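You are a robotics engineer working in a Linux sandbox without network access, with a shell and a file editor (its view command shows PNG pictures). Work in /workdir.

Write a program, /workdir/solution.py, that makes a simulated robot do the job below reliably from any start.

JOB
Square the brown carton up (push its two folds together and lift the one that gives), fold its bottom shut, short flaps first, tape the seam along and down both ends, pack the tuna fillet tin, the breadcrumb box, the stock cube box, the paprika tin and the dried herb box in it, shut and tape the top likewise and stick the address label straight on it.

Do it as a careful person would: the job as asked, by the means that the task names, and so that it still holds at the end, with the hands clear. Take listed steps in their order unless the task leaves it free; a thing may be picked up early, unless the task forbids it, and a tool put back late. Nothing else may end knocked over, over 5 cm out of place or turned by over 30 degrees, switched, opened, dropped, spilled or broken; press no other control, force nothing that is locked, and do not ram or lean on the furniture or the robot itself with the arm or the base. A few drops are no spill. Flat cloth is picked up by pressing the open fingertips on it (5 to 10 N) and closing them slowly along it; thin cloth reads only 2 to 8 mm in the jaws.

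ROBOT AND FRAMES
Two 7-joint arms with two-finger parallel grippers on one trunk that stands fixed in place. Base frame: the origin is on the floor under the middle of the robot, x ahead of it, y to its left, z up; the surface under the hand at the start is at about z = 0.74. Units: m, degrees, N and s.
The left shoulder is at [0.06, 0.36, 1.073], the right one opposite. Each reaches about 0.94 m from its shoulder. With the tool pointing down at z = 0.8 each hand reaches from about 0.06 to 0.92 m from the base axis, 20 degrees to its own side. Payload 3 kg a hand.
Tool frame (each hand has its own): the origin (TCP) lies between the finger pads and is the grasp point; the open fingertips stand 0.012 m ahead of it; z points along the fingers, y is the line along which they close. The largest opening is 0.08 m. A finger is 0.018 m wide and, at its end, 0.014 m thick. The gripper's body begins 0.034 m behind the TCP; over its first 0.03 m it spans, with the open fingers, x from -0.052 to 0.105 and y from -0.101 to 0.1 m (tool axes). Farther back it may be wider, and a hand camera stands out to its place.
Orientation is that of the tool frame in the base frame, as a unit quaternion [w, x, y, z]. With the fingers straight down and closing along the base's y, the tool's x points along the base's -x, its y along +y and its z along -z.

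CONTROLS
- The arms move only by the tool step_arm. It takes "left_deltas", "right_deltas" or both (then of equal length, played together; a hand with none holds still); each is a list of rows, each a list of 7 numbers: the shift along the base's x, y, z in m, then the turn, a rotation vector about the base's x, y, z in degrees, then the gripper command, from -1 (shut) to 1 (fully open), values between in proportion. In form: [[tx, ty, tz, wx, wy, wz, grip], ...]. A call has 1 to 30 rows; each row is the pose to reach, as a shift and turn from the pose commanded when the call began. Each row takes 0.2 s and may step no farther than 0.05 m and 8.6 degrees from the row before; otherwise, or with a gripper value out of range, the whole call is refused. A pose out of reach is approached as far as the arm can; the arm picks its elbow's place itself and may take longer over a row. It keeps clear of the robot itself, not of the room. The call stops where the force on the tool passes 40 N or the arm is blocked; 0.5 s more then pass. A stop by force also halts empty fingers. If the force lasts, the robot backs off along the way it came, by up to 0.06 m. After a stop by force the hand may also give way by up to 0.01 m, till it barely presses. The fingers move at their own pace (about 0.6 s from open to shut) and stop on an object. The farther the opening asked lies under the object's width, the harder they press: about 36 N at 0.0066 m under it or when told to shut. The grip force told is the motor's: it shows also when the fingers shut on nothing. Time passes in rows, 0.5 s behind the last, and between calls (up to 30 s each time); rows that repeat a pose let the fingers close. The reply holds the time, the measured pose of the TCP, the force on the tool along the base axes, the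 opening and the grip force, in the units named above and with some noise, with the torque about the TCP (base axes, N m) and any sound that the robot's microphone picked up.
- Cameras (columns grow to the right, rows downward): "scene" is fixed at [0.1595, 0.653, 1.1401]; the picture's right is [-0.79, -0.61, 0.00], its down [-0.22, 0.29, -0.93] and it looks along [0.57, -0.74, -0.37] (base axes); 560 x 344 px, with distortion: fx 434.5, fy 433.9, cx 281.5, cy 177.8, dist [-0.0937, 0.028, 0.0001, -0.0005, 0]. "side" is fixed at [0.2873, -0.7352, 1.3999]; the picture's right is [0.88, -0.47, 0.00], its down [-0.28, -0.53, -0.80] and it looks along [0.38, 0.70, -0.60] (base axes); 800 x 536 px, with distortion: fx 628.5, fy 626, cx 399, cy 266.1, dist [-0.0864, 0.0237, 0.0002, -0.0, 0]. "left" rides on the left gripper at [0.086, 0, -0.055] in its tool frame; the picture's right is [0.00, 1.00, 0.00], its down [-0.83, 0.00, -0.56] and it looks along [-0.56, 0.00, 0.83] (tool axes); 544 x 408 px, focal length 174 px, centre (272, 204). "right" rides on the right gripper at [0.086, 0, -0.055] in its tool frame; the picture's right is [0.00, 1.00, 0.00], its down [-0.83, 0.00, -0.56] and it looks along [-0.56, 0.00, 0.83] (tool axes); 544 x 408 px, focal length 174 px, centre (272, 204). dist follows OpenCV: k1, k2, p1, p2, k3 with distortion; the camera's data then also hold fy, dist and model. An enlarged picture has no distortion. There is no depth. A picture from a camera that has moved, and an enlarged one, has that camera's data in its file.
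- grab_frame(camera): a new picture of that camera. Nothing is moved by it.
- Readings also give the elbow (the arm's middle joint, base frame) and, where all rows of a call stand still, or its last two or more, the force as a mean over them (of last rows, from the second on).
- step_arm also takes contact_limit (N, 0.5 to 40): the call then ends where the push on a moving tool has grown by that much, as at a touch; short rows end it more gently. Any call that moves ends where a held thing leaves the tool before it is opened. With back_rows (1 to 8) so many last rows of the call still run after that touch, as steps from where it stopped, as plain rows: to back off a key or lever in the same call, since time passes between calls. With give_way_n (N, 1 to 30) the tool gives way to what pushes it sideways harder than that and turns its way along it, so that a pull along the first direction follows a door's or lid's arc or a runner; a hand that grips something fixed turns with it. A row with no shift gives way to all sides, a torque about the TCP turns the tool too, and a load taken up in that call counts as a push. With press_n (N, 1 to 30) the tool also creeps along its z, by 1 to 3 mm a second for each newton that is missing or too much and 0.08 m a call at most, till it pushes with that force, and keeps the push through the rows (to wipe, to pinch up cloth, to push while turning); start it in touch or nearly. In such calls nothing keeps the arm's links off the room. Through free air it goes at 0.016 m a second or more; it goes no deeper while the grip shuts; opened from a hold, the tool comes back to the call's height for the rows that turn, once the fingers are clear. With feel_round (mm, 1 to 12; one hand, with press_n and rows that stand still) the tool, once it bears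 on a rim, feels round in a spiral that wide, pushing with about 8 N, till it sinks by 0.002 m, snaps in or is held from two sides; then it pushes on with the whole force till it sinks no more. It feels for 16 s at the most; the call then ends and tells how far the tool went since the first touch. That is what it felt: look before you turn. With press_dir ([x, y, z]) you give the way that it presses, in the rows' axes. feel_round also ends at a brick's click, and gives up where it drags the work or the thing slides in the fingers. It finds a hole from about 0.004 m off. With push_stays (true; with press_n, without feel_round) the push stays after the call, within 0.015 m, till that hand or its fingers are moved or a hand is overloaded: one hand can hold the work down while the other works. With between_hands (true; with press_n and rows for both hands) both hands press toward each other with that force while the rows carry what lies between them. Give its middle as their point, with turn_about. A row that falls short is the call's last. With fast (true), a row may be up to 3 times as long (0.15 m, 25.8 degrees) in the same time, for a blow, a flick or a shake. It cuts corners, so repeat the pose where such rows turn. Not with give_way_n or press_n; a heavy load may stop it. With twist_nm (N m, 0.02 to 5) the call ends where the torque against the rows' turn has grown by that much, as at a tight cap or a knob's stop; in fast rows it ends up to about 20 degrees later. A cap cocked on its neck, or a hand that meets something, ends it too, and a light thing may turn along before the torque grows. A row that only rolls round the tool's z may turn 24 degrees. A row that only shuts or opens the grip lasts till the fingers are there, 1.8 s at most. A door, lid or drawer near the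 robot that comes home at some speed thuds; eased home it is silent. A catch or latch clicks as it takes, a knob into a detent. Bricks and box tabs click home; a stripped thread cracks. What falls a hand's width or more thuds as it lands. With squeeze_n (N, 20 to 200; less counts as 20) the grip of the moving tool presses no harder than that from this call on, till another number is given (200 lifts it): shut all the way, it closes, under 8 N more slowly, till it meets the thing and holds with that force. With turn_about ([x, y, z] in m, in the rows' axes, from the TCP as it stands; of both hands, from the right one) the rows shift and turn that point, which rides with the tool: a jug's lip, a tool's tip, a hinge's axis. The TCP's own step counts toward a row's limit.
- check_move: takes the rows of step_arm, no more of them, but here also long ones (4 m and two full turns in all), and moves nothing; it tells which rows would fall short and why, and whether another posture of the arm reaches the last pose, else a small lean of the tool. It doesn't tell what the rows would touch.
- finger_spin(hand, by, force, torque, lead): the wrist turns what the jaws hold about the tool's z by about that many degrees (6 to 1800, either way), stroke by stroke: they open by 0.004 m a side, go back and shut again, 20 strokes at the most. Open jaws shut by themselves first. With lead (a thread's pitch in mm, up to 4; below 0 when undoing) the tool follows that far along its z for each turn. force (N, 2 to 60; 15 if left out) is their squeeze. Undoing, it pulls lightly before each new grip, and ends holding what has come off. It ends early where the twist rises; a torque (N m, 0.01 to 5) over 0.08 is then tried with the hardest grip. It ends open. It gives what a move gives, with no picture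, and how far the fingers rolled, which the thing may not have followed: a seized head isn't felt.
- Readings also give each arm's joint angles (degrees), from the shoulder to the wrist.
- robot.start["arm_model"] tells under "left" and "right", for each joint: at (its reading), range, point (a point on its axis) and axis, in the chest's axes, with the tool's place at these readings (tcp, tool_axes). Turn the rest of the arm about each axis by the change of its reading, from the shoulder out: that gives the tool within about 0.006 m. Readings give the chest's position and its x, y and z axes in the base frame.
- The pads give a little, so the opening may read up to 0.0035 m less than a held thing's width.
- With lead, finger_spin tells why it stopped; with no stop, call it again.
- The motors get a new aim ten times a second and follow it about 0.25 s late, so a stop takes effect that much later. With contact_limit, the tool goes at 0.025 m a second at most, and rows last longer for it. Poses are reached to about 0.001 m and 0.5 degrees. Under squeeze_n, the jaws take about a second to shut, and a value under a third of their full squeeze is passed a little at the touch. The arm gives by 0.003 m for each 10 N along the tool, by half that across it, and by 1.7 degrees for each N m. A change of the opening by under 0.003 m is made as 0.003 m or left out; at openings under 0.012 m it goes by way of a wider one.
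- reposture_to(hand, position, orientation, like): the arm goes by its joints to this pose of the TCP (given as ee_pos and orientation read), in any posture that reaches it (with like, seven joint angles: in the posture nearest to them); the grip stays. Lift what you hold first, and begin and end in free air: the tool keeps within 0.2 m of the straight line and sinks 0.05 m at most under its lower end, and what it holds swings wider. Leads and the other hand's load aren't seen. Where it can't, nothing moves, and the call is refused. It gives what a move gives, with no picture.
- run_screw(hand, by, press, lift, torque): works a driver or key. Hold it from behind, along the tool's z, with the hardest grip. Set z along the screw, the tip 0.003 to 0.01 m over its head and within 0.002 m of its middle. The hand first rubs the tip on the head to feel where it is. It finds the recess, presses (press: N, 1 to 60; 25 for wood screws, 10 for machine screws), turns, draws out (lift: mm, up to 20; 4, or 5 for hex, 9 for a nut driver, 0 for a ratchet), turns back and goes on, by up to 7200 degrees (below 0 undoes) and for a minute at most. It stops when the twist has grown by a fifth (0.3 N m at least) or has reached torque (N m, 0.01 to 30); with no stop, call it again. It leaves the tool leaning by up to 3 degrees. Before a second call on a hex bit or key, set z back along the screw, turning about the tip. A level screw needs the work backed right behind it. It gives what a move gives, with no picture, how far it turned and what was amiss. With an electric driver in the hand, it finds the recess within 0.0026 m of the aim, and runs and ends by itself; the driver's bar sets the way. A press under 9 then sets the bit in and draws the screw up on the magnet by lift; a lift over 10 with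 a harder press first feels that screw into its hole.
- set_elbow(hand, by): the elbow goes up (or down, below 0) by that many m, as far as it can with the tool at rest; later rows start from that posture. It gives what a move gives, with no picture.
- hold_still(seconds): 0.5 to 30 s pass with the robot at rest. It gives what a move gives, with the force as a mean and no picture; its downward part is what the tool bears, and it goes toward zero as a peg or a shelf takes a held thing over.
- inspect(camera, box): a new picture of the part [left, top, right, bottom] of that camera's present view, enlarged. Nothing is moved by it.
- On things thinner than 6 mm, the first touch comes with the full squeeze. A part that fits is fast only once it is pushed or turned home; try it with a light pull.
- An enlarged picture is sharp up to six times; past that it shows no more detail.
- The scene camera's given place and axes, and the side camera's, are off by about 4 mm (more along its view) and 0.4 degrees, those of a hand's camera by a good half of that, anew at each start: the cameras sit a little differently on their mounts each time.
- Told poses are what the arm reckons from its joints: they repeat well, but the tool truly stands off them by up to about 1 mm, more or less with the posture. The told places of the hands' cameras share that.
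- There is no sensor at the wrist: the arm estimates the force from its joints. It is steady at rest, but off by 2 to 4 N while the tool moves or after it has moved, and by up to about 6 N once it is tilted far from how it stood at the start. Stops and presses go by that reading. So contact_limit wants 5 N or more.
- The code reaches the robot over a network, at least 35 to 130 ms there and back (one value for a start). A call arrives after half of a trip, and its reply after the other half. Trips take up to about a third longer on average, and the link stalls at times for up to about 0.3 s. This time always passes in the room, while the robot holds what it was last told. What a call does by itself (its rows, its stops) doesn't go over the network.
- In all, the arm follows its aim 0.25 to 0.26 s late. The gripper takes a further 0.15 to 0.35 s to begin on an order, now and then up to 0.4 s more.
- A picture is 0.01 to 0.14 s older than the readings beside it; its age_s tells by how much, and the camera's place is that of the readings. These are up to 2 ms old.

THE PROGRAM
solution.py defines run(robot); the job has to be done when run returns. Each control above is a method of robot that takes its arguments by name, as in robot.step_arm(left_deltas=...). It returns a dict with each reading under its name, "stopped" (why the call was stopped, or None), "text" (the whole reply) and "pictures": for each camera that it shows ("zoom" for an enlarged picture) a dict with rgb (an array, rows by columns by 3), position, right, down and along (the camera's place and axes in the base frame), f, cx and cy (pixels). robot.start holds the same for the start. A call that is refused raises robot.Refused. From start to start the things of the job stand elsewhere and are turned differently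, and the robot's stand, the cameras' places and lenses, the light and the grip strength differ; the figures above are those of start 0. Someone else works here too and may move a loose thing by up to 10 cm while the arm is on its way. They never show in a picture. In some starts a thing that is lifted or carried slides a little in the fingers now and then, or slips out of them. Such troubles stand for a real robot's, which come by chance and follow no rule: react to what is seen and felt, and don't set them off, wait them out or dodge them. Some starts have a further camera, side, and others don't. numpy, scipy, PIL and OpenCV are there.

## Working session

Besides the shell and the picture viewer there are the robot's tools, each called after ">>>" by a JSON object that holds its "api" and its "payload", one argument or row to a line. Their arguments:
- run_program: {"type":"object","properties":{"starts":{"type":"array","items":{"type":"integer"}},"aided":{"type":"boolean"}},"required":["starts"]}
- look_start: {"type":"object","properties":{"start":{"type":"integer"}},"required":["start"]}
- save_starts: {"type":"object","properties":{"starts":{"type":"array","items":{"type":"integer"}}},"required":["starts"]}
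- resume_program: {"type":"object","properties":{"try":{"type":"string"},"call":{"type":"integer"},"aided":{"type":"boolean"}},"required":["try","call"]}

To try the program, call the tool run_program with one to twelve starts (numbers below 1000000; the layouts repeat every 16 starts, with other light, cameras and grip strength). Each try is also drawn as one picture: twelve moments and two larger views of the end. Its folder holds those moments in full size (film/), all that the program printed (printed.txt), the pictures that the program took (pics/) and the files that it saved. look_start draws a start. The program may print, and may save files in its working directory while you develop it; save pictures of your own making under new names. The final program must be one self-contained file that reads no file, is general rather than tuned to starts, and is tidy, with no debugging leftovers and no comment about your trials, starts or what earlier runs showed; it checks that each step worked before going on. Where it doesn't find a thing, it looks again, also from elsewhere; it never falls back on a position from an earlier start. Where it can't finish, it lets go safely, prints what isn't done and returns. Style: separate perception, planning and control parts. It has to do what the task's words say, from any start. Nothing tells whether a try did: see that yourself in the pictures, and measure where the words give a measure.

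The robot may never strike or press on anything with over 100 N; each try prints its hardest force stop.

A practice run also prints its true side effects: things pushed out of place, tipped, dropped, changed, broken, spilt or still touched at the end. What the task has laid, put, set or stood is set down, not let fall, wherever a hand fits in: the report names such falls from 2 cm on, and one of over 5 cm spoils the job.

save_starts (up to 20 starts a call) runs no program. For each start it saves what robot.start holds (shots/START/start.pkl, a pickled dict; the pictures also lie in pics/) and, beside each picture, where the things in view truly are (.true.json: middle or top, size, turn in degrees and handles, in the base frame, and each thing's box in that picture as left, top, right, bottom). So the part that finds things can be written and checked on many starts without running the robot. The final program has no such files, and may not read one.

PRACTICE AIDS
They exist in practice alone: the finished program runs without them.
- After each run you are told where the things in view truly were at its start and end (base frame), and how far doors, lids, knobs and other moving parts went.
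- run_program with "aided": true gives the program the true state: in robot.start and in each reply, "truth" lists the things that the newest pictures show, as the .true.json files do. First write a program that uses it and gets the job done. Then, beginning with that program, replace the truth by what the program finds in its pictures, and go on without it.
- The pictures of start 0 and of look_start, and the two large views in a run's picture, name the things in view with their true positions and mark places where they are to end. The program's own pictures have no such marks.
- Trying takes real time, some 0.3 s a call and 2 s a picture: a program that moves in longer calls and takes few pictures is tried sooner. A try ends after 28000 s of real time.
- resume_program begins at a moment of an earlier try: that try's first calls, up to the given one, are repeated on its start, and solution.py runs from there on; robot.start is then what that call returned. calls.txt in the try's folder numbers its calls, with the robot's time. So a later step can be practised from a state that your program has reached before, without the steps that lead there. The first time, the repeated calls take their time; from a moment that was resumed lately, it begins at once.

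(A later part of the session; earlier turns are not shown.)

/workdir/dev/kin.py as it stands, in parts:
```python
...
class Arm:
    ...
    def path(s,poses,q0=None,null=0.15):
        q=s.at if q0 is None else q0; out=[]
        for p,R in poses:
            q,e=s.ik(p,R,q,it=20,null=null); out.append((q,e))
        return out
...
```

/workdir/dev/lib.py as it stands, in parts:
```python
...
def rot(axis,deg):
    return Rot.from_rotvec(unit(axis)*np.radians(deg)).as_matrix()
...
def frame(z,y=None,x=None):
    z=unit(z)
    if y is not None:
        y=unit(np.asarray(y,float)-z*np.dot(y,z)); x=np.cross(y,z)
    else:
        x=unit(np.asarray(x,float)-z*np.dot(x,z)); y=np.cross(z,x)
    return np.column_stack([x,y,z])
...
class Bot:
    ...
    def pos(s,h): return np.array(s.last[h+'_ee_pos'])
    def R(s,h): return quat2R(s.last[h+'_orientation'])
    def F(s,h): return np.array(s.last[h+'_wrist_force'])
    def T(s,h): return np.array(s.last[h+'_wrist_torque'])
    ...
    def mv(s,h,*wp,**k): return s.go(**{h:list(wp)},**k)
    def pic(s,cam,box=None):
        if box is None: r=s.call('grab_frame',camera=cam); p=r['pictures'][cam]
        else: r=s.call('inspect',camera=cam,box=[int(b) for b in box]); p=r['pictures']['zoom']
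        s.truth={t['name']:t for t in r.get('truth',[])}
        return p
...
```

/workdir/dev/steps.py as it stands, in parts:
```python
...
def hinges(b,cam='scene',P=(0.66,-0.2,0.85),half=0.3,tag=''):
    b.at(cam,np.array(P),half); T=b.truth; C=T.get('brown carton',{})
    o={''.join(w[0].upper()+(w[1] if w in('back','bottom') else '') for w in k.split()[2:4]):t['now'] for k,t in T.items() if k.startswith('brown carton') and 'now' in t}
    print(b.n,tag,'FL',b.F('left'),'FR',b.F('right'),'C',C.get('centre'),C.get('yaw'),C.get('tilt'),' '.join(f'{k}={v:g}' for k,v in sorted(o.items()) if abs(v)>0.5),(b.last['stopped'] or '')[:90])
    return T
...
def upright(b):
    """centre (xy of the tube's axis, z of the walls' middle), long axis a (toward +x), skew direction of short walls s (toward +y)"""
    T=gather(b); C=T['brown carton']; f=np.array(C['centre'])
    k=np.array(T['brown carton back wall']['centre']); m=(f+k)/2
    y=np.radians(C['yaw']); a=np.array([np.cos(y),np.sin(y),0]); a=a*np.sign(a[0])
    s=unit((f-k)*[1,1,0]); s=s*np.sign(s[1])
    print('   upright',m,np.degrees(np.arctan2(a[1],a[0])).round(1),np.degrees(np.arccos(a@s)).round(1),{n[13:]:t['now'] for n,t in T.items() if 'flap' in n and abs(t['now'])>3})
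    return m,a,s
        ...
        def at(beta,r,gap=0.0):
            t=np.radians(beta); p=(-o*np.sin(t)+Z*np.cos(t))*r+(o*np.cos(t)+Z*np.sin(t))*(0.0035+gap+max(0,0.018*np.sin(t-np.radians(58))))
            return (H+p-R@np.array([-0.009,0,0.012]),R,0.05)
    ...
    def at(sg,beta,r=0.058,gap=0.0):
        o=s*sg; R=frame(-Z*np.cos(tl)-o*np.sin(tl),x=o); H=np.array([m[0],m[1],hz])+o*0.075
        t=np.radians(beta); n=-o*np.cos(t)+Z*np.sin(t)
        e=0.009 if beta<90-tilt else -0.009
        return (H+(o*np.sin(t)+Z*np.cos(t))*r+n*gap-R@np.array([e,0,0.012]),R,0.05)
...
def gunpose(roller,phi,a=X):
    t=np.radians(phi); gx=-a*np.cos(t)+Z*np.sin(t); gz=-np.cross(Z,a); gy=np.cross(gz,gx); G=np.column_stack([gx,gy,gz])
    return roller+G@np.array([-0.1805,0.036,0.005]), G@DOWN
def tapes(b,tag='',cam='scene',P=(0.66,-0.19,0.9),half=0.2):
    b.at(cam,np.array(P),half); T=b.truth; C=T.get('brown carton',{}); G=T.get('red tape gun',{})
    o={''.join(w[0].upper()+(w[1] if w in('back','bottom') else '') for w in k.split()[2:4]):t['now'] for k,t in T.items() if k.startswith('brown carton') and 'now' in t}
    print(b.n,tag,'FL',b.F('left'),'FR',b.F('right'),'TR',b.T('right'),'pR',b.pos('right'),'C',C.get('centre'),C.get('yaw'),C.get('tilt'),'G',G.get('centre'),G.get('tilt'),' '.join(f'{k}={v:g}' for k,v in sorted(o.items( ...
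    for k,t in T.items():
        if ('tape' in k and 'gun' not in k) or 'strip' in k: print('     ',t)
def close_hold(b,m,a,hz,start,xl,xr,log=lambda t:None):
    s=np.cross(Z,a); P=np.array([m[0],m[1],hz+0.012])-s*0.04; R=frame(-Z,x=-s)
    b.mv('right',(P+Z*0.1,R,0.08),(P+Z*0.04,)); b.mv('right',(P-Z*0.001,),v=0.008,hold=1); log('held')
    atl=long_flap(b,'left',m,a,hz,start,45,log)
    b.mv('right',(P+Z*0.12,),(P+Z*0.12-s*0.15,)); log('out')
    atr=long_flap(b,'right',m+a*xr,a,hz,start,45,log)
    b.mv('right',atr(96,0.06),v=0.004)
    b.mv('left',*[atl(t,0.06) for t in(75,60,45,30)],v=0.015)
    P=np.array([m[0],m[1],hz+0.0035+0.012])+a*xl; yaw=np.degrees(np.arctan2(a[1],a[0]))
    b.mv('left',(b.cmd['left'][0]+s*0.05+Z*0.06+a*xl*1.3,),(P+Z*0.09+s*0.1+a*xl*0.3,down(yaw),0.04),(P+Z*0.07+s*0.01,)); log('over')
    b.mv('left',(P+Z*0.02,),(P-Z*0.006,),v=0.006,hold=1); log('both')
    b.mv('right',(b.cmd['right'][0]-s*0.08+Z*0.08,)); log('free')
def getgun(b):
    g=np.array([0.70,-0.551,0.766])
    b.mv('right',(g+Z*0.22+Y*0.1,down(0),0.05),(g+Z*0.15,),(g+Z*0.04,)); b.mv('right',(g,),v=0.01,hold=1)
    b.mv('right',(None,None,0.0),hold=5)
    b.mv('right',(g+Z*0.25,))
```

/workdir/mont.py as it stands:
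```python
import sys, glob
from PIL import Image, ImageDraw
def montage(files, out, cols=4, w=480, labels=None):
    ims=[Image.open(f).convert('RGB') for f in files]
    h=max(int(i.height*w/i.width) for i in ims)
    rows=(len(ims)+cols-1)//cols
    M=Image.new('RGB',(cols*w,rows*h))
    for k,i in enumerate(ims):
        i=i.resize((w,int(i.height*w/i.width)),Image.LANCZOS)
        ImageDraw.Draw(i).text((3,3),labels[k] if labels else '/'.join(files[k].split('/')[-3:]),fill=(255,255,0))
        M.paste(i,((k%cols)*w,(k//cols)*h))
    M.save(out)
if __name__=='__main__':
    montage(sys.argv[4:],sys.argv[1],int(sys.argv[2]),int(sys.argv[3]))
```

```bash
cd /workdir; python - <<'EOF'
s=open('dev/steps.py').read()
i=s.index("    P=np.array([m[0],m[1],hz+0.0035+0.012])+a*xl"); j=s.index("    b.mv('right',(b.cmd['right'][0]-s*0.08+Z*0.08,)); log('free')\ndef getgun")
s=s[:i]+'''    pt=np.radians(40); R=frame(a*np.sin(pt)-Z*np.cos(pt),y=s); P=np.array([m[0],m[1],hz+0.0035])+a*xl-R@np.array([0.009,0,0.012])
    b.mv('left',(b.cmd['left'][0]+s*0.05+Z*0.06+a*xl*1.3,),(P+Z*0.09+s*0.1+a*xl*0.3,R,0.04),(P+Z*0.07+s*0.01,)); log('over')
    b.mv('left',(P+Z*0.02,),(P-Z*0.008,),v=0.006,hold=1); log('both')
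'''+s[j:]
open('dev/steps.py','w').write(s)
EOF
cat > solution.py <<'EOF'
import sys; sys.path.insert(0,'/workdir/dev')
from steps import *
def run(robot):
    b=Bot(robot); b.verbose=False; log=lambda t: hinges(b,tag=t)
    m,a,s=upright(b)
    close_hold(b,m,a,m[2]+0.0455,-42,-0.09,0.05,log)
    m,a,s=upright(b)
    getgun(b)
    b.mv('right',gunpose(np.array([0.72,-0.36,0.93]),-120),hold=2)
    top=m[2]+0.049; c=np.array([m[0],m[1],top])
    log=lambda t: tapes(b,t,P=(0.72,-0.19,0.92),half=0.1)
    g=lambda x,z,phi=-130:gunpose(c+a*x+Z*(0.012+z),phi,a)
    b.mv('right',g(0.10,0.025),g(0.10,0.008),hold=2); log('above')
    for z in(-0.002,-0.005,-0.008):
        b.mv('right',g(0.10,z),v=0.002,hold=3); log(z)
    b.mv('right',g(0.08,z),v=0.005,hold=2); log('moved')
    b.mv('right',g(0.06,z),v=0.005,hold=2); log('moved')
    tapes(b,'side','side',P=(0.74,-0.19,0.9),half=0.1); b.pic('left')
EOF
```

```text
(no output)
```

>>> {"api": "resume_program", "payload": {
  "try": "028_start0",
  "call": 60,
  "aided": true
}}

```text
start 0: the program ran to its end; ended at 172 s after 46 calls; force stops 0; side effects: rk carton back bottom is still touched; rk carton front bottom is still touched; rk gun is still touched; picture: runs/036_start0/film.png
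truly, at the start (base frame, m): brown carton middle [0.739, -0.123, 0.744], turned -105.0 degrees; tuna fillet tin middle [0.571, 0.208, 0.753], turned 135.0 degrees; brown carton inside top [0.701, -0.113, 0.82], turned -105.0 degrees; breadcrumb box middle [0.733, 0.211, 0.756], turned 93.0 degrees; stock cube box middle [0.557, 0.097, 0.752], turned -92.0 degrees; paprika tin middle [0.637, 0.083, 0.755], turned -93.0 degrees; dried herb box middle [0.75, 0.07, 0.753], turned -89.0 degrees; address label middle [0.843, 0.168, 0.815], turned -107.0 degrees; brown carton back bottom flap middle [0.621, -0.247, 0.753], turned to 0.0 degrees (shut 90.0, open 0.0); brown carton right bottom flap middle [0.616, -0.282, 0.746], turned to -0.0 degrees (shut 90.0, open 0.0); brown carton front bottom flap middle [0.658, -0.102, 0.744], turned to 0.0 degrees (shut 90.0, open 0.0); slim hot pepper tuna can middle [0.605, 0.363, 0.768], turned -65.0 degrees; brown carton left bottom flap middle [0.671, -0.069, 0.75], turned to 0.0 degrees (shut 90.0, open 0.0); brown carton back wall middle [0.702, -0.268, 0.753], turned to 178.0 degrees (shut 90.0, open 0.0); brown carton right wall middle [0.693, -0.302, 0.746], turned to 2.0 degrees (shut 90.0, open 0.0); slim sweet corn tuna can middle [0.605, 0.445, 0.768], turned -125.0 degrees
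truly, at the end (base frame, m): brown carton middle [0.664, -0.109, 0.863], turned -179.0 degrees; tuna fillet tin middle [0.571, 0.208, 0.753], turned 135.0 degrees; brown carton inside top [0.666, -0.186, 0.903], turned -179.0 degrees; breadcrumb box middle [0.733, 0.211, 0.756], turned 93.0 degrees; stock cube box middle [0.557, 0.097, 0.752], turned -92.0 degrees; paprika tin middle [0.637, 0.083, 0.755], turned -93.0 degrees; dried herb box middle [0.75, 0.07, 0.753], turned -89.0 degrees; address label middle [0.843, 0.168, 0.815], turned -107.0 degrees; brown carton right bottom flap middle [0.589, -0.189, 0.905], turned to 90.0 degrees (shut 90.0, open 0.0); brown carton right wall middle [0.551, -0.188, 0.863], turned to 87.4 degrees (shut 90.0, open 0.0); red tape gun middle [0.672, -0.195, 1.062], turned 0.0 degrees; brown carton back bottom flap middle [0.66, -0.224, 0.909], turned to 90.3 degrees (shut 90.0, open 0.0); brown carton front bottom flap middle [0.665, -0.147, 0.909], turned to 90.3 degrees (shut 90.0, open 0.0); brown carton back wall middle [0.661, -0.263, 0.863], turned to 92.6 degrees (shut 90.0, open 0.0); brown carton right top flap middle [0.551, -0.188, 0.783], turned to 0.0 degrees (shut 90.0, open 0.0); brown carton left bottom flap middle [0.736, -0.183, 0.905], turned to 90.0 degrees (shut 90.0, open 0.0)
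truly, parts that move: brown carton back bottom flap turns from 90 (shut) to 0 (open) degrees: 0 at the start, -44.5 to 90.3 on the way, 90.3 at the end; brown carton right bottom flap turns from 90 (shut) to 0 (open) degrees: -0 at the start, -0 to 90 on the way, 90 at the end; brown carton front bottom flap turns from 90 (shut) to 0 (open) degrees: 0 at the start, -43.7 to 90.3 on the way, 90.3 at the end; brown carton left bottom flap turns from 90 (shut) to 0 (open) degrees: 0 at the start, 0 to 90 on the way, 90 at the end; brown carton back wall turns from 90 (shut) to 0 (open) degrees: 178 at the start, 92.5 to 178 on the way, 92.6 at the end; brown carton right wall turns from 90 (shut) to 0 (open) degrees: 2 at the start, 2 to 87.5 on the way, 87.4 at the end; brown carton left wall turns from 90 (shut) to 0 (open) degrees: 87.4 at the start, 87.4 to 87.5 on the way, 87.4 at the end; brown carton left top flap turns from 90 (shut) to 0 (open) degrees: 0 at the start, 0 to 0 on the way, 0 at the end
-44.4 BaW=92.6 FBo=83.4 FT=-1 LBo=89.5 LW=87.4 RBo=89 RW=87.4 
15 30 FL [-3.4  2.2  5.7] FR [ 0.8 -3.  -0.4] C [0.665, -0.115, 0.863] -179.0 90 BaBo=34 BaW=92.6 FBo=83.7 LBo=89.5 LW=87.4 RBo=89 RW=87.4 
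17 90 FL [-1.4  1.7  5.4] FR [ 0.2 -3.2  5.8] C [0.665, -0.111, 0.863] -179.0 90 BaBo=85.5 BaW=92.6 FBo=85 FT=3 LBo=89.6 LW=87.4 RBo=89.6 RW=87.4 
21 over FL [ 0.1 -1.7 -3.5] FR [-0.2 -2.   7.6] C [0.664, -0.109, 0.863] -179.0 90 BaBo=90.1 BaW=92.6 FBo=48.1 LBo=89.8 LW=87.4 RBo=89.8 RW=87.4 
23 both FL [-0.6 -3.6 10. ] FR [ 1.4 -1.3  6.1] C [0.664, -0.109, 0.863] -179.0 90 BaBo=90.3 BaW=92.6 FBo=90.3 LBo=90 LW=87.4 RBo=90 RW=87.4 
25 free FL [-2.3 -3.2 10.7] FR [ 1.   1.7 -1.3] C [0.664, -0.109, 0.863] -179.0 90 BaBo=90.3 BaW=92.6 FBo=90.3 LBo=90 LW=87.4 RBo=90 RW=87.4 
   upright [ 0.6625 -0.1855  0.863 ] 1.0 87.9 {'right bottom flap': 90.0, 'back bottom flap': 90.3, 'front bottom flap': 90.3, 'left bottom flap': 90.0}
34 above FL [-1.6 -3.2 11. ] FR [-0.4  1.5 -5.1] TR [ 0.13  0.12 -0.16] pR [ 0.674  -0.1902  1.0936] C [0.664, -0.109, 0.863] -179.0 90 G [0.712, -0.194, 1.075] 90 BaBo=90.3 BaW=92.6 FBo=90.3 LBo=90 RBo=90 RW=87.4  []
36 -0.002 FL [-1.4 -3.3 11. ] FR [-0.2  3.  -3.3] TR [-0.12  0.25 -0.2 ] pR [ 0.6744 -0.1905  1.0833] C [0.664, -0.109, 0.863] -179.0 90 G [0.712, -0.194, 1.065] 90 BaBo=90.3 BaW=92.6 FBo=90.3 LBo=90 RBo=90 RW=87.4  []
38 -0.005 FL [-1.3 -3.4 10.9] FR [-1.   2.8 -1.3] TR [-0.04  0.04 -0.22] pR [ 0.674  -0.1906  1.0815] C [0.664, -0.109, 0.863] -179.0 90 G [0.712, -0.194, 1.063] 90 BaBo=90.3 BaW=92.6 FBo=90.3 LBo=90 RBo=90 RW=87.4  ['heard: rip']
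40 -0.008 FL [-0.9 -3.6 10.8] FR [-1.2  2.6  3.7] TR [-0.06 -0.38 -0.22] pR [ 0.6743 -0.1898  1.0798] C [0.664, -0.109, 0.863] -179.0 90 G [0.712, -0.194, 1.062] 90 BaBo=90.3 BaW=92.6 FBo=90.3 LBo=90 RBo=90 RW=87.4  []
42 moved FL [-1.1 -3.4 10.8] FR [1.3 1.1 2.5] TR [-0.1  -0.57 -0.07] pR [ 0.6544 -0.1909  1.0795] C [0.664, -0.109, 0.863] -179.0 90 G [0.693, -0.195, 1.062] 90 BaBo=90.3 BaW=92.6 FBo=90.3 LBo=90 RBo=90 RW=87.4  ['heard: rip']
44 moved FL [-1.1 -3.3 10.9] FR [3.4 2.3 2. ] TR [-0.03 -0.62  0.18] pR [ 0.6342 -0.1909  1.0794] C [0.664, -0.109, 0.863] -179.0 90 G [0.672, -0.195, 1.062] 90 BaBo=90.3 BaW=92.6 FBo=90.3 LBo=90 RBo=90 RW=87.4  ['heard: rip']
45 side FL [-1.1 -3.3 10.9] FR [3.4 2.3 2. ] TR [-0.03 -0.62  0.18] pR [ 0.6342 -0.1909  1.0794] C [0.664, -0.109, 0.863] -179.0 90 G [0.672, -0.195, 1.062] 90 BaBo=90.3 BaW=92.6 FBo=90.3 LBo=90 RBo=90 RW=87.4  ['heard: rip']
```

```bash
cd /workdir; python mont.py v/a.png 3 600 $(ls runs/036_start0/pics/*.png | tail -6); tail -22 runs/036_start0/calls.txt | tr '\n' ';'
```

```text
85 146.1 s inspect;86 146.1 s inspect;87 146.2 s inspect;88 151.2 s step_arm;89 152.7 s step_arm;90 154.9 s step_arm;91 156.9 s step_arm;92 160.7 s step_arm;93 162.8 s step_arm;94 162.9 s inspect;95 165.1 s step_arm;96 165.2 s inspect;97 166.7 s step_arm;98 166.8 s inspect;99 168.6 s step_arm;100 168.6 s inspect;101 170.4 s step_arm;102 170.5 s inspect;103 172.3 s step_arm;104 172.3 s inspect;105 172.4 s inspect;106 172.5 s grab_frame;
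```

View /workdir/v/a.png

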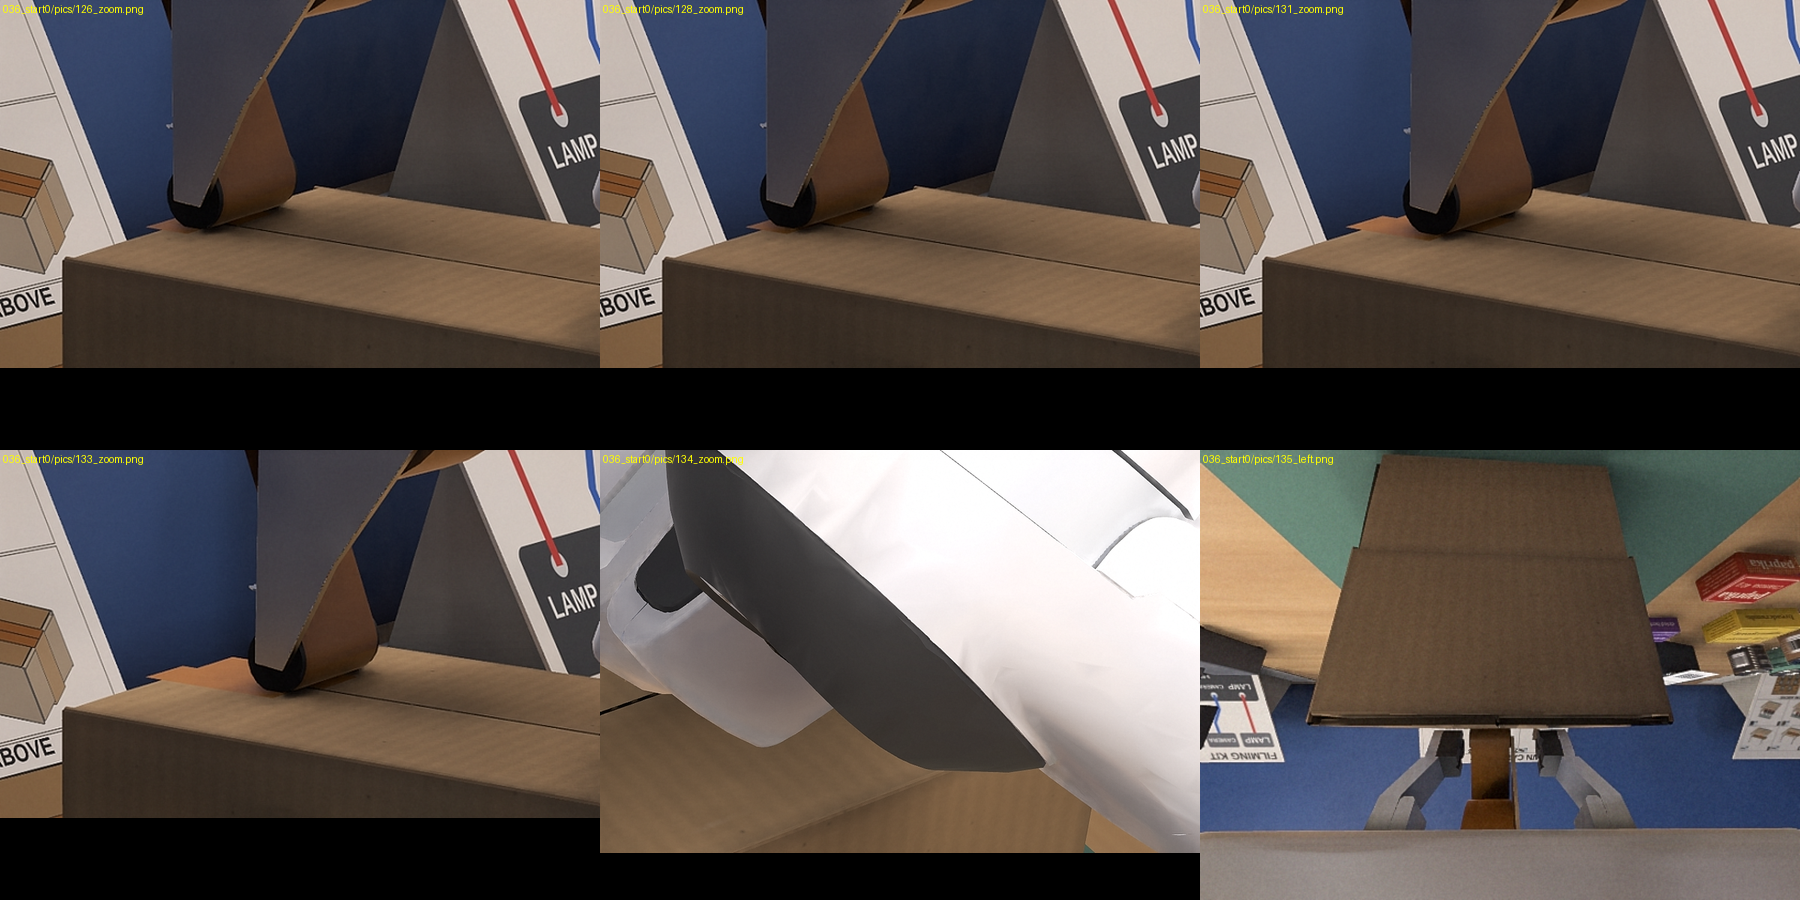

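```bash
cd /workdir
cat > solution.py <<'EOF'
import sys; sys.path.insert(0,'/workdir/dev')
from steps import *
def run(robot):
    b=Bot(robot); b.verbose=False
    c=np.array([0.6625,-0.1855,0.912]); a=rot(Z,1)@X; s=np.cross(Z,a)
    log=lambda t: tapes(b,t,P=(0.72,-0.19,0.92),half=0.1)
    far=c+a*(0.1118+0.012)
    g=lambda p,phi=-95:gunpose(p+s*0.003,phi,a)
    b.mv('right',g(far-s*0.1+Z*0.025),g(far+a*0.008+Z*0.025),g(far+a*0.01-Z*0.035),hold=1); log('behind')
    for d in (-0.002,-0.004,-0.006):
        b.mv('right',g(far+a*d-Z*0.035),v=0.003,hold=2); log(d)
    b.mv('right',g(far+a*d-Z*0.02),v=0.005,hold=2); log('up1')
    b.mv('right',g(far+a*d),v=0.005,hold=2); log('up2')
    e=c+a*0.1118
    b.mv('right',*[g(e+0.006*(a*np.cos(t)+Z*np.sin(t))) for t in np.radians([20,45,70,90])],v=0.003,hold=2); log('edge')
    b.mv('right',g(e-a*0.03+Z*0.006),v=0.005,hold=2); log('top1')
    b.mv('right',g(e-a*0.11+Z*0.006),v=0.005,hold=2); log('top2')
EOF
```

```text
(no output)
```

>>> {"api": "resume_program", "payload": {
  "try": "036_start0",
  "call": 92,
  "aided": true
}}

```text
start 0: the program ran to its end; ended at 180 s after 18 calls; force stops 0; side effects: rk carton back bottom is still touched; rk carton front bottom is still touched; rk gun is still touched; picture: runs/037_start0/film.png
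truly, at the start (base frame, m): brown carton middle [0.739, -0.123, 0.744], turned -105.0 degrees; tuna fillet tin middle [0.571, 0.208, 0.753], turned 135.0 degrees; brown carton inside top [0.701, -0.113, 0.82], turned -105.0 degrees; breadcrumb box middle [0.733, 0.211, 0.756], turned 93.0 degrees; stock cube box middle [0.557, 0.097, 0.752], turned -92.0 degrees; paprika tin middle [0.637, 0.083, 0.755], turned -93.0 degrees; dried herb box middle [0.75, 0.07, 0.753], turned -89.0 degrees; address label middle [0.843, 0.168, 0.815], turned -107.0 degrees; brown carton back bottom flap middle [0.621, -0.247, 0.753], turned to 0.0 degrees (shut 90.0, open 0.0); brown carton right bottom flap middle [0.616, -0.282, 0.746], turned to -0.0 degrees (shut 90.0, open 0.0); brown carton front bottom flap middle [0.658, -0.102, 0.744], turned to 0.0 degrees (shut 90.0, open 0.0); slim hot pepper tuna can middle [0.605, 0.363, 0.768], turned -65.0 degrees; brown carton left bottom flap middle [0.671, -0.069, 0.75], turned to 0.0 degrees (shut 90.0, open 0.0); brown carton back wall middle [0.702, -0.268, 0.753], turned to 178.0 degrees (shut 90.0, open 0.0); brown carton right wall middle [0.693, -0.302, 0.746], turned to 2.0 degrees (shut 90.0, open 0.0); slim sweet corn tuna can middle [0.605, 0.445, 0.768], turned -125.0 degrees
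truly, at the end (base frame, m): brown carton middle [0.664, -0.109, 0.863], turned -179.0 degrees; tuna fillet tin middle [0.571, 0.208, 0.753], turned 135.0 degrees; brown carton inside top [0.666, -0.186, 0.903], turned -179.0 degrees; breadcrumb box middle [0.733, 0.211, 0.756], turned 93.0 degrees; stock cube box middle [0.557, 0.097, 0.752], turned -92.0 degrees; paprika tin middle [0.637, 0.083, 0.755], turned -93.0 degrees; dried herb box middle [0.75, 0.07, 0.753], turned -89.0 degrees; address label middle [0.843, 0.168, 0.815], turned -107.0 degrees; brown carton right bottom flap middle [0.589, -0.189, 0.905], turned to 90.0 degrees (shut 90.0, open 0.0); brown carton right wall middle [0.551, -0.188, 0.863], turned to 87.4 degrees (shut 90.0, open 0.0); red tape gun middle [0.706, -0.19, 1.068], turned 1.0 degrees; brown carton back bottom flap middle [0.66, -0.225, 0.909], turned to 90.3 degrees (shut 90.0, open 0.0); brown carton front bottom flap middle [0.665, -0.147, 0.909], turned to 90.3 degrees (shut 90.0, open 0.0); brown carton back wall middle [0.661, -0.263, 0.863], turned to 92.6 degrees (shut 90.0, open 0.0); brown carton right top flap middle [0.551, -0.188, 0.783], turned to 0.0 degrees (shut 90.0, open 0.0); brown carton left bottom flap middle [0.736, -0.183, 0.905], turned to 90.0 degrees (shut 90.0, open 0.0)
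truly, parts that move: brown carton back bottom flap turns from 90 (shut) to 0 (open) degrees: 0 at the start, -44.5 to 90.3 on the way, 90.3 at the end; brown carton right bottom flap turns from 90 (shut) to 0 (open) degrees: -0 at the start, -0 to 90 on the way, 90 at the end; brown carton front bottom flap turns from 90 (shut) to 0 (open) degrees: 0 at the start, -43.7 to 90.3 on the way, 90.3 at the end; brown carton left bottom flap turns from 90 (shut) to 0 (open) degrees: 0 at the start, 0 to 90 on the way, 90 at the end; brown carton back wall turns from 90 (shut) to 0 (open) degrees: 178 at the start, 92.5 to 178 on the way, 92.6 at the end; brown carton right wall turns from 90 (shut) to 0 (open) degrees: 2 at the start, 2 to 87.5 on the way, 87.4 at the end; brown carton left wall turns from 90 (shut) to 0 (open) degrees: 87.4 at the start, 87.4 to 87.5 on the way, 87.4 at the end; brown carton left top flap turns from 90 (shut) to 0 (open) degrees: 0 at the start, 0 to 0 on the way, 0 at the end
2 behind FL [ 1.  -2.6 11. ] FR [ 1.3  2.1 -4.2] TR [-0.04  0.01 -0.03] pR [ 0.8165 -0.1843  1.0597] C [0.664, -0.109, 0.863] -179.0 90 G [0.837, -0.188, 1.023] 90 BaBo=90.3 BaW=92.6 FBo=90.3 LBo=90 RBo=90 RW=87.4  []
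4 -0.002 FL [ 0.9 -2.8 11.1] FR [ 0.2  2.4 -5.9] TR [ 0.15  0.06 -0.22] pR [ 0.8052 -0.1845  1.06  ] C [0.664, -0.109, 0.863] -179.0 90 G [0.826, -0.188, 1.023] 90 BaBo=90.3 BaW=92.6 FBo=90.3 LBo=90 RBo=90 RW=87.4  []
6 -0.004 FL [ 0.8 -2.8 11.1] FR [ 1.2  1.8 -6.5] TR [ 0.15 -0.23 -0.27] pR [ 0.8035 -0.1843  1.0605] C [0.664, -0.109, 0.863] -179.0 90 G [0.825, -0.188, 1.024] 90 BaBo=90.3 BaW=92.6 FBo=90.3 LBo=90 RBo=90 RW=87.4  []
8 -0.006 FL [ 0.6 -2.6 11.3] FR [ 3.2  3.7 -6. ] TR [ 0.21 -0.43 -0.21] pR [ 0.8019 -0.1849  1.0598] C [0.664, -0.109, 0.863] -179.0 90 G [0.823, -0.189, 1.023] 90 BaBo=90.3 BaW=92.6 FBo=90.3 LBo=90 RBo=90 RW=87.4  []
10 up1 FL [ 0.6 -3.1 10.5] FR [ 2.5  3.2 -7.8] TR [ 0.32 -0.56 -0.21] pR [ 0.802  -0.1847  1.0751] C [0.664, -0.109, 0.863] -179.0 90 G [0.823, -0.189, 1.039] 90 BaBo=90.3 BaW=92.6 FBo=90.3 LBo=90 RBo=90 RW=87.4  []
12 up2 FL [ 0.9 -3.2 10.3] FR [ 0.7  0.8 -5.3] TR [ 0.18 -0.15 -0.25] pR [ 0.8008 -0.1841  1.0949] C [0.664, -0.109, 0.863] -179.0 90 G [0.822, -0.188, 1.058] 90 BaBo=90.3 BaW=92.6 FBo=90.3 LBo=90 RBo=90 RW=87.4  []
14 edge FL [ 1.  -3.4 10.4] FR [ 2.8  1.6 -3.8] TR [ 0.15 -0.2  -0.16] pR [ 0.7956 -0.1847  1.1014] C [0.664, -0.109, 0.863] -179.0 90 G [0.817, -0.189, 1.065] 90 BaBo=90.3 BaW=92.6 FBo=90.3 LBo=90 RBo=90 RW=87.4  []
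16 top1 FL [ 1.4 -3.6 10.1] FR [2.3 3.9 3.1] TR [ 0.12  0.03 -0.08] pR [ 0.7647 -0.1845  1.1045] C [0.664, -0.109, 0.863] -179.0 90 G [0.786, -0.189, 1.068] 90 BaBo=90.3 BaW=92.6 FBo=90.3 LBo=90 RBo=90 RW=87.4  ['heard: rip']
18 top2 FL [ 1.2 -3.4 10.1] FR [2.4 2.5 3.7] TR [ 0.16  0.04 -0.04] pR [ 0.6846 -0.1858  1.1047] C [0.664, -0.109, 0.863] -179.0 90 G [0.706, -0.19, 1.068] 90 BaBo=90.3 BaW=92.6 FBo=90.3 LBo=90 RBo=90 RW=87.4  ['heard: rip, rip']
```

```bash
cd /workdir; cat > solution.py <<'EOF'
import sys; sys.path.insert(0,'/workdir/dev')
from steps import *
def run(robot):
    b=Bot(robot); b.verbose=False
    c=np.array([0.6625,-0.1855,0.912]); a=rot(Z,1)@X; s=np.cross(Z,a)
    def log(t):
        b.at('scene',(0.76,-0.19,0.92),0.1); G=b.truth.get('red tape gun',{})
        print(t,'FR',b.F('right'),b.T('right'),b.pos('right'),G.get('centre'),b.truth.get('brown carton',{}).get('centre'),b.last['right_opening'],b.last['stopped'],[l for l in b.last['text'].split('\n') if 'hear' in l.lower()])
    far=c+a*(0.1118+0.012)
    g=lambda p,phi=-95:gunpose(p+s*0.003,phi,a)
    b.mv('right',g(far-s*0.1+Z*0.025),g(far+a*0.008+Z*0.025),g(far+a*0.01-Z*0.035),hold=1); log('behind')
    for d in (-0.006,-0.008,-0.010,-0.012):
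        b.mv('right',g(far+a*d-Z*0.035),v=0.003,hold=2); log(d)
    b.mv('right',g(far+a*d-Z*0.02),v=0.005,hold=2); log('up1')
    b.mv('right',g(far-a*0.008-Z*0.03,-80),v=0.005,w=3,hold=2); log('-80')
    b.mv('right',g(far-a*0.008-Z*0.02,-80),v=0.005,w=3,hold=2); log('-80 up')
    b.mv('right',g(far-a*0.008-Z*0.03,-70),v=0.005,w=3,hold=2); log('-70')
    b.mv('right',g(far-a*0.008-Z*0.02,-70),v=0.005,w=3,hold=2); log('-70 up')
EOF
```

```text
(no output)
```

>>> {"api": "resume_program", "payload": {
  "try": "036_start0",
  "call": 92,
  "aided": true
}}

```text
start 0: the program ran to its end; ended at 180 s after 20 calls; force stops 0; side effects: rk carton back bottom is still touched; rk carton front bottom is still touched; rk gun is still touched; picture: runs/038_start0/film.png
truly, at the start (base frame, m): brown carton middle [0.739, -0.123, 0.744], turned -105.0 degrees; tuna fillet tin middle [0.571, 0.208, 0.753], turned 135.0 degrees; brown carton inside top [0.701, -0.113, 0.82], turned -105.0 degrees; breadcrumb box middle [0.733, 0.211, 0.756], turned 93.0 degrees; stock cube box middle [0.557, 0.097, 0.752], turned -92.0 degrees; paprika tin middle [0.637, 0.083, 0.755], turned -93.0 degrees; dried herb box middle [0.75, 0.07, 0.753], turned -89.0 degrees; address label middle [0.843, 0.168, 0.815], turned -107.0 degrees; brown carton back bottom flap middle [0.621, -0.247, 0.753], turned to 0.0 degrees (shut 90.0, open 0.0); brown carton right bottom flap middle [0.616, -0.282, 0.746], turned to -0.0 degrees (shut 90.0, open 0.0); brown carton front bottom flap middle [0.658, -0.102, 0.744], turned to 0.0 degrees (shut 90.0, open 0.0); slim hot pepper tuna can middle [0.605, 0.363, 0.768], turned -65.0 degrees; brown carton left bottom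 flap middle [0.671, -0.069, 0.75], turned to 0.0 degrees (shut 90.0, open 0.0); brown carton back wall middle [0.702, -0.268, 0.753], turned to 178.0 degrees (shut 90.0, open 0.0); brown carton right wall middle [0.693, -0.302, 0.746], turned to 2.0 degrees (shut 90.0, open 0.0); slim sweet corn tuna can middle [0.605, 0.445, 0.768], turned -125.0 degrees
truly, at the end (base frame, m): brown carton middle [0.664, -0.109, 0.863], turned -179.0 degrees; tuna fillet tin middle [0.571, 0.208, 0.753], turned 135.0 degrees; brown carton inside top [0.665, -0.186, 0.903], turned -179.0 degrees; breadcrumb box middle [0.733, 0.211, 0.756], turned 93.0 degrees; stock cube box middle [0.557, 0.097, 0.752], turned -92.0 degrees; paprika tin middle [0.637, 0.083, 0.755], turned -93.0 degrees; dried herb box middle [0.75, 0.07, 0.753], turned -89.0 degrees; address label middle [0.843, 0.168, 0.815], turned -107.0 degrees; brown carton right bottom flap middle [0.588, -0.189, 0.905], turned to 90.0 degrees (shut 90.0, open 0.0); brown carton right wall middle [0.55, -0.188, 0.863], turned to 87.4 degrees (shut 90.0, open 0.0); red tape gun middle [0.87, -0.188, 1.017], turned -177.0 degrees; brown carton back bottom flap middle [0.66, -0.225, 0.909], turned to 90.3 degrees (shut 90.0, open 0.0); brown carton front bottom flap middle [0.665, -0.147, 0.909], turned to 90.3 degrees (shut 90.0, open 0.0); brown carton back wall middle [0.66, -0.263, 0.864], turned to 92.6 degrees (shut 90.0, open 0.0); brown carton right top flap middle [0.55, -0.188, 0.783], turned to 0.0 degrees (shut 90.0, open 0.0); brown carton left bottom flap middle [0.736, -0.183, 0.905], turned to 90.0 degrees (shut 90.0, open 0.0)
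truly, parts that move: brown carton back bottom flap turns from 90 (shut) to 0 (open) degrees: 0 at the start, 0 to 90.3 on the way, 90.3 at the end; brown carton right bottom flap turns from 90 (shut) to 0 (open) degrees: -0 at the start, -0 to 90 on the way, 90 at the end; brown carton front bottom flap turns from 90 (shut) to 0 (open) degrees: 0 at the start, 0 to 90.3 on the way, 90.3 at the end; brown carton left bottom flap turns from 90 (shut) to 0 (open) degrees: 0 at the start, 0 to 90 on the way, 90 at the end; brown carton back wall turns from 90 (shut) to 0 (open) degrees: 178 at the start, 92.6 to 178 on the way, 92.6 at the end; brown carton right wall turns from 90 (shut) to 0 (open) degrees: 2 at the start, 2 to 87.4 on the way, 87.4 at the end; brown carton right top flap turns from 90 (shut) to 0 (open) degrees: 0 at the start, 0 to 0 on the way, 0 at the end
behind FR [ 1.3  2.1 -4.2] [-0.04  0.01 -0.03] [ 0.8165 -0.1843  1.0597] [0.837, -0.188, 1.023] [0.664, -0.109, 0.863] 0.022 None []
-0.006 FR [ 3.8  2.7 -4.9] [ 0.11 -0.52 -0.22] [ 0.8015 -0.1846  1.0607] [0.823, -0.189, 1.024] [0.664, -0.109, 0.863] 0.022 None ['heard: rip']
-0.008 FR [ 4.8  3.5 -4.9] [ 0.11 -0.63 -0.21] [ 0.8003 -0.1851  1.0604] [0.822, -0.189, 1.024] [0.664, -0.109, 0.863] 0.022 None []
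-0.01 FR [ 5.8  2.8 -4.5] [ 0.11 -0.84 -0.2 ] [ 0.7988 -0.1851  1.0605] [0.821, -0.189, 1.024] [0.664, -0.109, 0.864] 0.022 None []
-0.012 FR [ 7.   3.5 -6.7] [ 0.29 -0.98 -0.11] [ 0.7963 -0.1853  1.0612] [0.819, -0.189, 1.025] [0.663, -0.109, 0.864] 0.022 None []
up1 FR [ 4.9  1.1 -7.1] [ 0.18 -0.9  -0.32] [ 0.7962 -0.1853  1.0755] [0.819, -0.19, 1.04] [0.663, -0.109, 0.864] 0.022 None ['heard: rip']
-80 FR [ 1.6  3.5 -4.8] [-0.07 -0.42 -0.24] [ 0.8458 -0.1837  1.0535] [0.858, -0.188, 1.013] [0.664, -0.109, 0.863] 0.022 None ['heard: rip']
-80 up FR [ 2.1  2.3 -6.9] [ 0.24 -0.36 -0.23] [ 0.8461 -0.1834  1.0634] [0.858, -0.188, 1.023] [0.664, -0.109, 0.863] 0.022 None []
-70 FR [ 6.4  1.7 -4.7] [-0.18 -0.82  0.03] [ 0.8615 -0.1836  1.0491] [0.87, -0.188, 1.007] [0.664, -0.109, 0.863] 0.022 None []
-70 up FR [ 3.5  1.1 -8. ] [ 0.2  -0.83 -0.32] [ 0.8617 -0.1835  1.0582] [0.87, -0.188, 1.017] [0.664, -0.109, 0.863] 0.022 None []
```

```bash
cd /workdir
cat > solution.py <<'EOF'
import sys; sys.path.insert(0,'/workdir/dev')
from steps import *
def run(robot):
    b=Bot(robot); b.verbose=False
    c=np.array([0.6625,-0.1855,0.912]); a=rot(Z,1)@X; s=np.cross(Z,a)
    def log(t,P=(0.72,-0.19,0.92)):
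        b.at('scene',P,0.1); G=b.truth.get('red tape gun',{}); T=b.truth
        print(t,'FL',b.F('left'),'FR',b.F('right'),b.T('right'),b.pos('right'),G.get('centre'),T.get('brown carton',{}).get('centre'),[T[k]['now'] for k in T if 'bottom' in k],b.last['stopped'],[l for l in b.last['text'].split('\n') if 'hear' in l.lower()])
    far=c+a*(0.1118+0.012)
    g=lambda p,phi=-95:gunpose(p+s*0.003,phi,a)
    b.mv('right',g(far-s*0.1+Z*0.025),g(far+a*0.008+Z*0.025),g(far+a*0.01-Z*0.04),hold=1); log('behind')
    d=-0.009
    b.mv('right',g(far+a*d-Z*0.04),v=0.003,hold=2); log(d)
    b.mv('right',g(far+a*d-Z*0.005),v=0.005); log('up2')
    e=c+a*0.1118
    b.mv('right',*[g(e+0.003*(a*np.cos(t)+Z*np.sin(t))) for t in np.radians([0,45,90])],g(e-a*0.02+Z*0.005),v=0.003); log('edge')
    b.mv('right',g(e-a*0.12+Z*0.005),v=0.008,hold=1); log('top2')
    R=frame(-Z-s,x=s); P=c+s*0.055+a*0.0-R@np.array([0.009,0,0.012])
    p=b.pos('left')
    b.mv('left',(p+Z*0.02-a*0.02,),(p+Z*0.05+s*0.15-a*0.03,),(P+Z*0.03+s*0.06,R,0.06),(P+Z*0.01,)); log('left off')
    b.mv('left',(P-Z*0.008,),v=0.004,hold=1); log('left on')
    n=c-a*0.1118; N=(0.55,-0.19,0.9)
    b.mv('right',g(n+a*0.005+Z*0.005,-145),v=0.008,w=4); log('near',N)
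    b.mv('right',*[g(n+0.004*(-a*np.cos(t)+Z*np.sin(t)),-145) for t in np.radians([90,45,0])],g(n-a*0.004-Z*0.02,-145),v=0.003); log('edge',N)
    b.mv('right',g(n-a*0.004-Z*0.07,-145),v=0.005); log('down',N)
    for phi in(-135,-125,-115,-105):
        b.mv('right',g(n-a*(0.004+max(0,phi+125)*0.0004)-Z*0.07,phi),w=3,hold=2); log(phi,N)
    b.mv('right',g(n-a*0.04-Z*0.07,phi),v=0.005); log('away',N)
    b.mv('right',g(n-a*0.04+Z*0.07-s*0.15,phi)); log('away',N)
EOF
```

```text
(no output)
```

>>> {"api": "resume_program", "payload": {
  "try": "036_start0",
  "call": 92,
  "aided": true
}}

```text
start 0: the program ran to its end; ended at 205 s after 33 calls; force stops 3, the hardest at 46 N; side effects: rk carton front bottom is still touched; rk gun is still touched; picture: runs/039_start0/film.png
truly, at the start (base frame, m): brown carton middle [0.739, -0.123, 0.744], turned -105.0 degrees; tuna fillet tin middle [0.571, 0.208, 0.753], turned 135.0 degrees; brown carton inside top [0.701, -0.113, 0.82], turned -105.0 degrees; breadcrumb box middle [0.733, 0.211, 0.756], turned 93.0 degrees; stock cube box middle [0.557, 0.097, 0.752], turned -92.0 degrees; paprika tin middle [0.637, 0.083, 0.755], turned -93.0 degrees; dried herb box middle [0.75, 0.07, 0.753], turned -89.0 degrees; address label middle [0.843, 0.168, 0.815], turned -107.0 degrees; brown carton back bottom flap middle [0.621, -0.247, 0.753], turned to 0.0 degrees (shut 90.0, open 0.0); brown carton right bottom flap middle [0.616, -0.282, 0.746], turned to -0.0 degrees (shut 90.0, open 0.0); brown carton front bottom flap middle [0.658, -0.102, 0.744], turned to 0.0 degrees (shut 90.0, open 0.0); slim hot pepper tuna can middle [0.605, 0.363, 0.768], turned -65.0 degrees; brown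 carton left bottom flap middle [0.671, -0.069, 0.75], turned to 0.0 degrees (shut 90.0, open 0.0); brown carton back wall middle [0.702, -0.268, 0.753], turned to 178.0 degrees (shut 90.0, open 0.0); brown carton right wall middle [0.693, -0.302, 0.746], turned to 2.0 degrees (shut 90.0, open 0.0); slim sweet corn tuna can middle [0.605, 0.445, 0.768], turned -125.0 degrees
truly, at the end (base frame, m): brown carton middle [0.665, -0.101, 0.863], turned -179.0 degrees; tuna fillet tin middle [0.571, 0.208, 0.753], turned 135.0 degrees; brown carton inside top [0.667, -0.176, 0.906], turned -179.0 degrees; breadcrumb box middle [0.733, 0.211, 0.756], turned 93.0 degrees; stock cube box middle [0.557, 0.097, 0.752], turned -92.0 degrees; paprika tin middle [0.637, 0.083, 0.755], turned -93.0 degrees; dried herb box middle [0.75, 0.07, 0.753], turned -89.0 degrees; address label middle [0.843, 0.168, 0.815], turned -107.0 degrees; brown carton front bottom flap middle [0.666, -0.137, 0.91], turned to 90.3 degrees (shut 90.0, open 0.0); red tape gun middle [0.535, -0.332, 1.132], turned 44.0 degrees; brown carton left bottom flap middle [0.737, -0.173, 0.908], turned to 90.0 degrees (shut 90.0, open 0.0); brown carton back bottom flap middle [0.661, -0.214, 0.914], turned to 90.2 degrees (shut 90.0, open 0.0); brown carton right bottom flap middle [0.59, -0.179, 0.908], turned to 90.0 degrees (shut 90.0, open 0.0); brown carton front top flap middle [0.665, -0.108, 0.779], turned to 4.9 degrees (shut 90.0, open 0.0); brown carton right wall middle [0.552, -0.18, 0.866], turned to 87.4 degrees (shut 90.0, open 0.0); brown carton back wall middle [0.662, -0.254, 0.87], turned to 92.6 degrees (shut 90.0, open 0.0)
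truly, parts that move: brown carton back bottom flap turns from 90 (shut) to 0 (open) degrees: 0 at the start, 0 to 90.3 on the way, 90.2 at the end; brown carton right bottom flap turns from 90 (shut) to 0 (open) degrees: -0 at the start, -0 to 90 on the way, 90 at the end; brown carton front bottom flap turns from 90 (shut) to 0 (open) degrees: 0 at the start, 0 to 90.3 on the way, 90.3 at the end; brown carton left bottom flap turns from 90 (shut) to 0 (open) degrees: 0 at the start, 0 to 90 on the way, 90 at the end; brown carton back wall turns from 90 (shut) to 0 (open) degrees: 178 at the start, 92.6 to 178 on the way, 92.6 at the end; brown carton right wall turns from 90 (shut) to 0 (open) degrees: 2 at the start, 2 to 87.4 on the way, 87.4 at the end; brown carton right top flap turns from 90 (shut) to 0 (open) degrees: 0 at the start, 0 to 0 on the way, 0 at the end; brown carton left wall turns from 90 (shut) to 0 (open) degrees: 87.4 at the start, 87.4 to 87.4 on the way, 87.4 at the end
0.14 -0.06 -0.11] [ 0.6751 -0.1856  1.1048] [0.696, -0.19, 1.068] [0.664, -0.109, 0.863] [90.0, 90.3, 90.3, 90.0] None ['heard: rip, rip']
left off FL [-2.3 -1.2 -1. ] FR [1.  1.5 4.3] [ 0.    0.06 -0.18] [ 0.6748 -0.1863  1.1044] [0.696, -0.19, 1.068] [0.664, -0.11, 0.863] [90.3, 90.0, 90.0, 90.3] None []
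left on FL [-6.  0. 24.] FR [0.6 1.7 4.1] [-0.15  0.06 -0.2 ] [ 0.6746 -0.1864  1.1044] [0.695, -0.19, 1.068] [0.664, -0.111, 0.863] [90.3, 90.0, 90.0, 90.3] None []
near FL [-3.6 -0.6 24.1] FR [ 1.4  1.6 -2.3] [ 0.08 -0.27 -0.16] [ 0.429  -0.1907  1.0506] [0.47, -0.194, 1.043] [0.664, -0.111, 0.863] [90.3, 90.0, 90.0, 90.3] None []
edge FL [-3.5 -0.9 24. ] FR [-2.5  1.8  8. ] [-0.06 -1.32 -0.21] [ 0.4193 -0.1913  1.0281] [0.459, -0.195, 1.028] [0.664, -0.111, 0.863] [90.3, 90.0, 90.0, 90.3] None []
down FL [-4.   0.5 24.2] FR [-1.6  1.6 12.6] [-0.14 -2.63 -0.34] [ 0.4204 -0.1916  0.9801] [0.461, -0.193, 0.991] [0.664, -0.11, 0.863] [90.3, 90.0, 90.0, 90.3] None ['heard: rip, rip']
-135 FL [-3.4  0.1 23.8] FR [-3.3  0.8 11.9] [ 0.27 -2.77 -0.42] [ 0.4453 -0.1909  1.0013] [0.489, -0.192, 1.007] [0.664, -0.11, 0.863] [90.3, 90.0, 90.0, 90.3] None []
-125 FL [-2.9  3.5 22. ] FR [-17.4  -2.5  27.2] [ 0.12 -3.46 -0.55] [ 0.4697 -0.1912  1.0215] [0.514, -0.191, 1.021] [0.664, -0.108, 0.863] [90.3, 90.0, 90.0, 90.3] None []
-115 FL [-2.5 -0.9  2.5] FR [-1.3  0.8  4.3] [ 0.33 -1.1  -0.47] [ 0.4756 -0.1924  1.0255] [0.519, -0.192, 1.025] [0.666, -0.107, 0.863] [90.3, 90.0, 90.0, 90.3] stopped in row 2 (right hand): the force on the tool passed its limit at 44 N (the readings are from after the stop); the commanded pose is now the measured one []
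-105 FL [-2.5 -1.   2.9] FR [2.  1.3 0.6] [ 0.48 -1.09 -0.5 ] [ 0.495  -0.1923  1.0365] [0.539, -0.191, 1.032] [0.665, -0.105, 0.863] [90.3, 90.0, 90.3, 90.0] stopped in row 5 (right hand): the force on the tool passed its limit at 44 N (the readings are from after the stop); the commanded pose is now the measured one []
away FL [-0.8 -0.6  2.6] FR [0.  0.9 4.3] [ 0.41 -1.46 -0.49] [ 0.5047 -0.1952  1.0496] [0.552, -0.193, 1.04] [0.665, -0.098, 0.862] [90.3, 90.0, 90.2, 90.0] stopped in row 3 (right hand): the force on the tool passed its limit at 46 N (the readings are from after the stop); the commanded pose is now the measured one []
away FL [-1.1 -1.3  5. ] FR [-1.3  3.4 -6.4] [ 0.11  0.18 -0.24] [ 0.5003 -0.3401  1.164 ] [0.535, -0.332, 1.132] [0.665, -0.101, 0.863] [90.3, 90.0, 90.2, 90.0] None ['heard: rip, snap']
```

```bash
cd /workdir; cut -c1-260 runs/039_start0/printed.txt | head -5; python mont.py v/a.png 3 600 $(ls runs/039_start0/pics/*.png | tail -12)
```

```text
behind FL [ 0.7 -2.8 11.2] FR [ 0.9  2.  -4.7] [ 0.   0.  -0.1] [ 0.8168 -0.1848  1.0549] [0.838, -0.189, 1.018] [0.664, -0.109, 0.863] [90.0, 90.3, 90.3, 90.0] None []
-0.009 FL [ 0.1 -2.7 11.4] FR [ 4.8  3.2 -4.8] [ 0.16 -0.67 -0.19] [ 0.7993 -0.1852  1.0558] [0.821, -0.189, 1.019] [0.664, -0.109, 0.863] [90.0, 90.3, 90.3, 90.0] None ['heard: rip']
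up2 FL [-0.4 -2.6 11.4] FR [ 4.3  3.2 -6.7] [ 0.31 -0.68 -0.21] [ 0.7987 -0.1852  1.091 ] [0.821, -0.19, 1.055] [0.664, -0.109, 0.864] [90.0, 90.3, 90.3, 90.0] None ['heard: rip']
edge FL [ 1.2 -3.1 11. ] FR [1.6 1.4 2.7] [ 0.09  0.   -0.09] [ 0.7748 -0.1844  1.1046] [0.796, -0.188, 1.068] [0.664, -0.109, 0.863] [90.0, 90.3, 90.3, 90.0] None ['heard: rip']
top2 FL [ 0.9 -2.7 11. ] FR [2.2 2.7 3.4] [ 0.14 -0.06 -0.11] [ 0.6751 -0.1856  1.1048] [0.696, -0.19, 1.068] [0.664, -0.109, 0.863] [90.0, 90.3, 90.3, 90.0] None ['heard: rip, rip']
```

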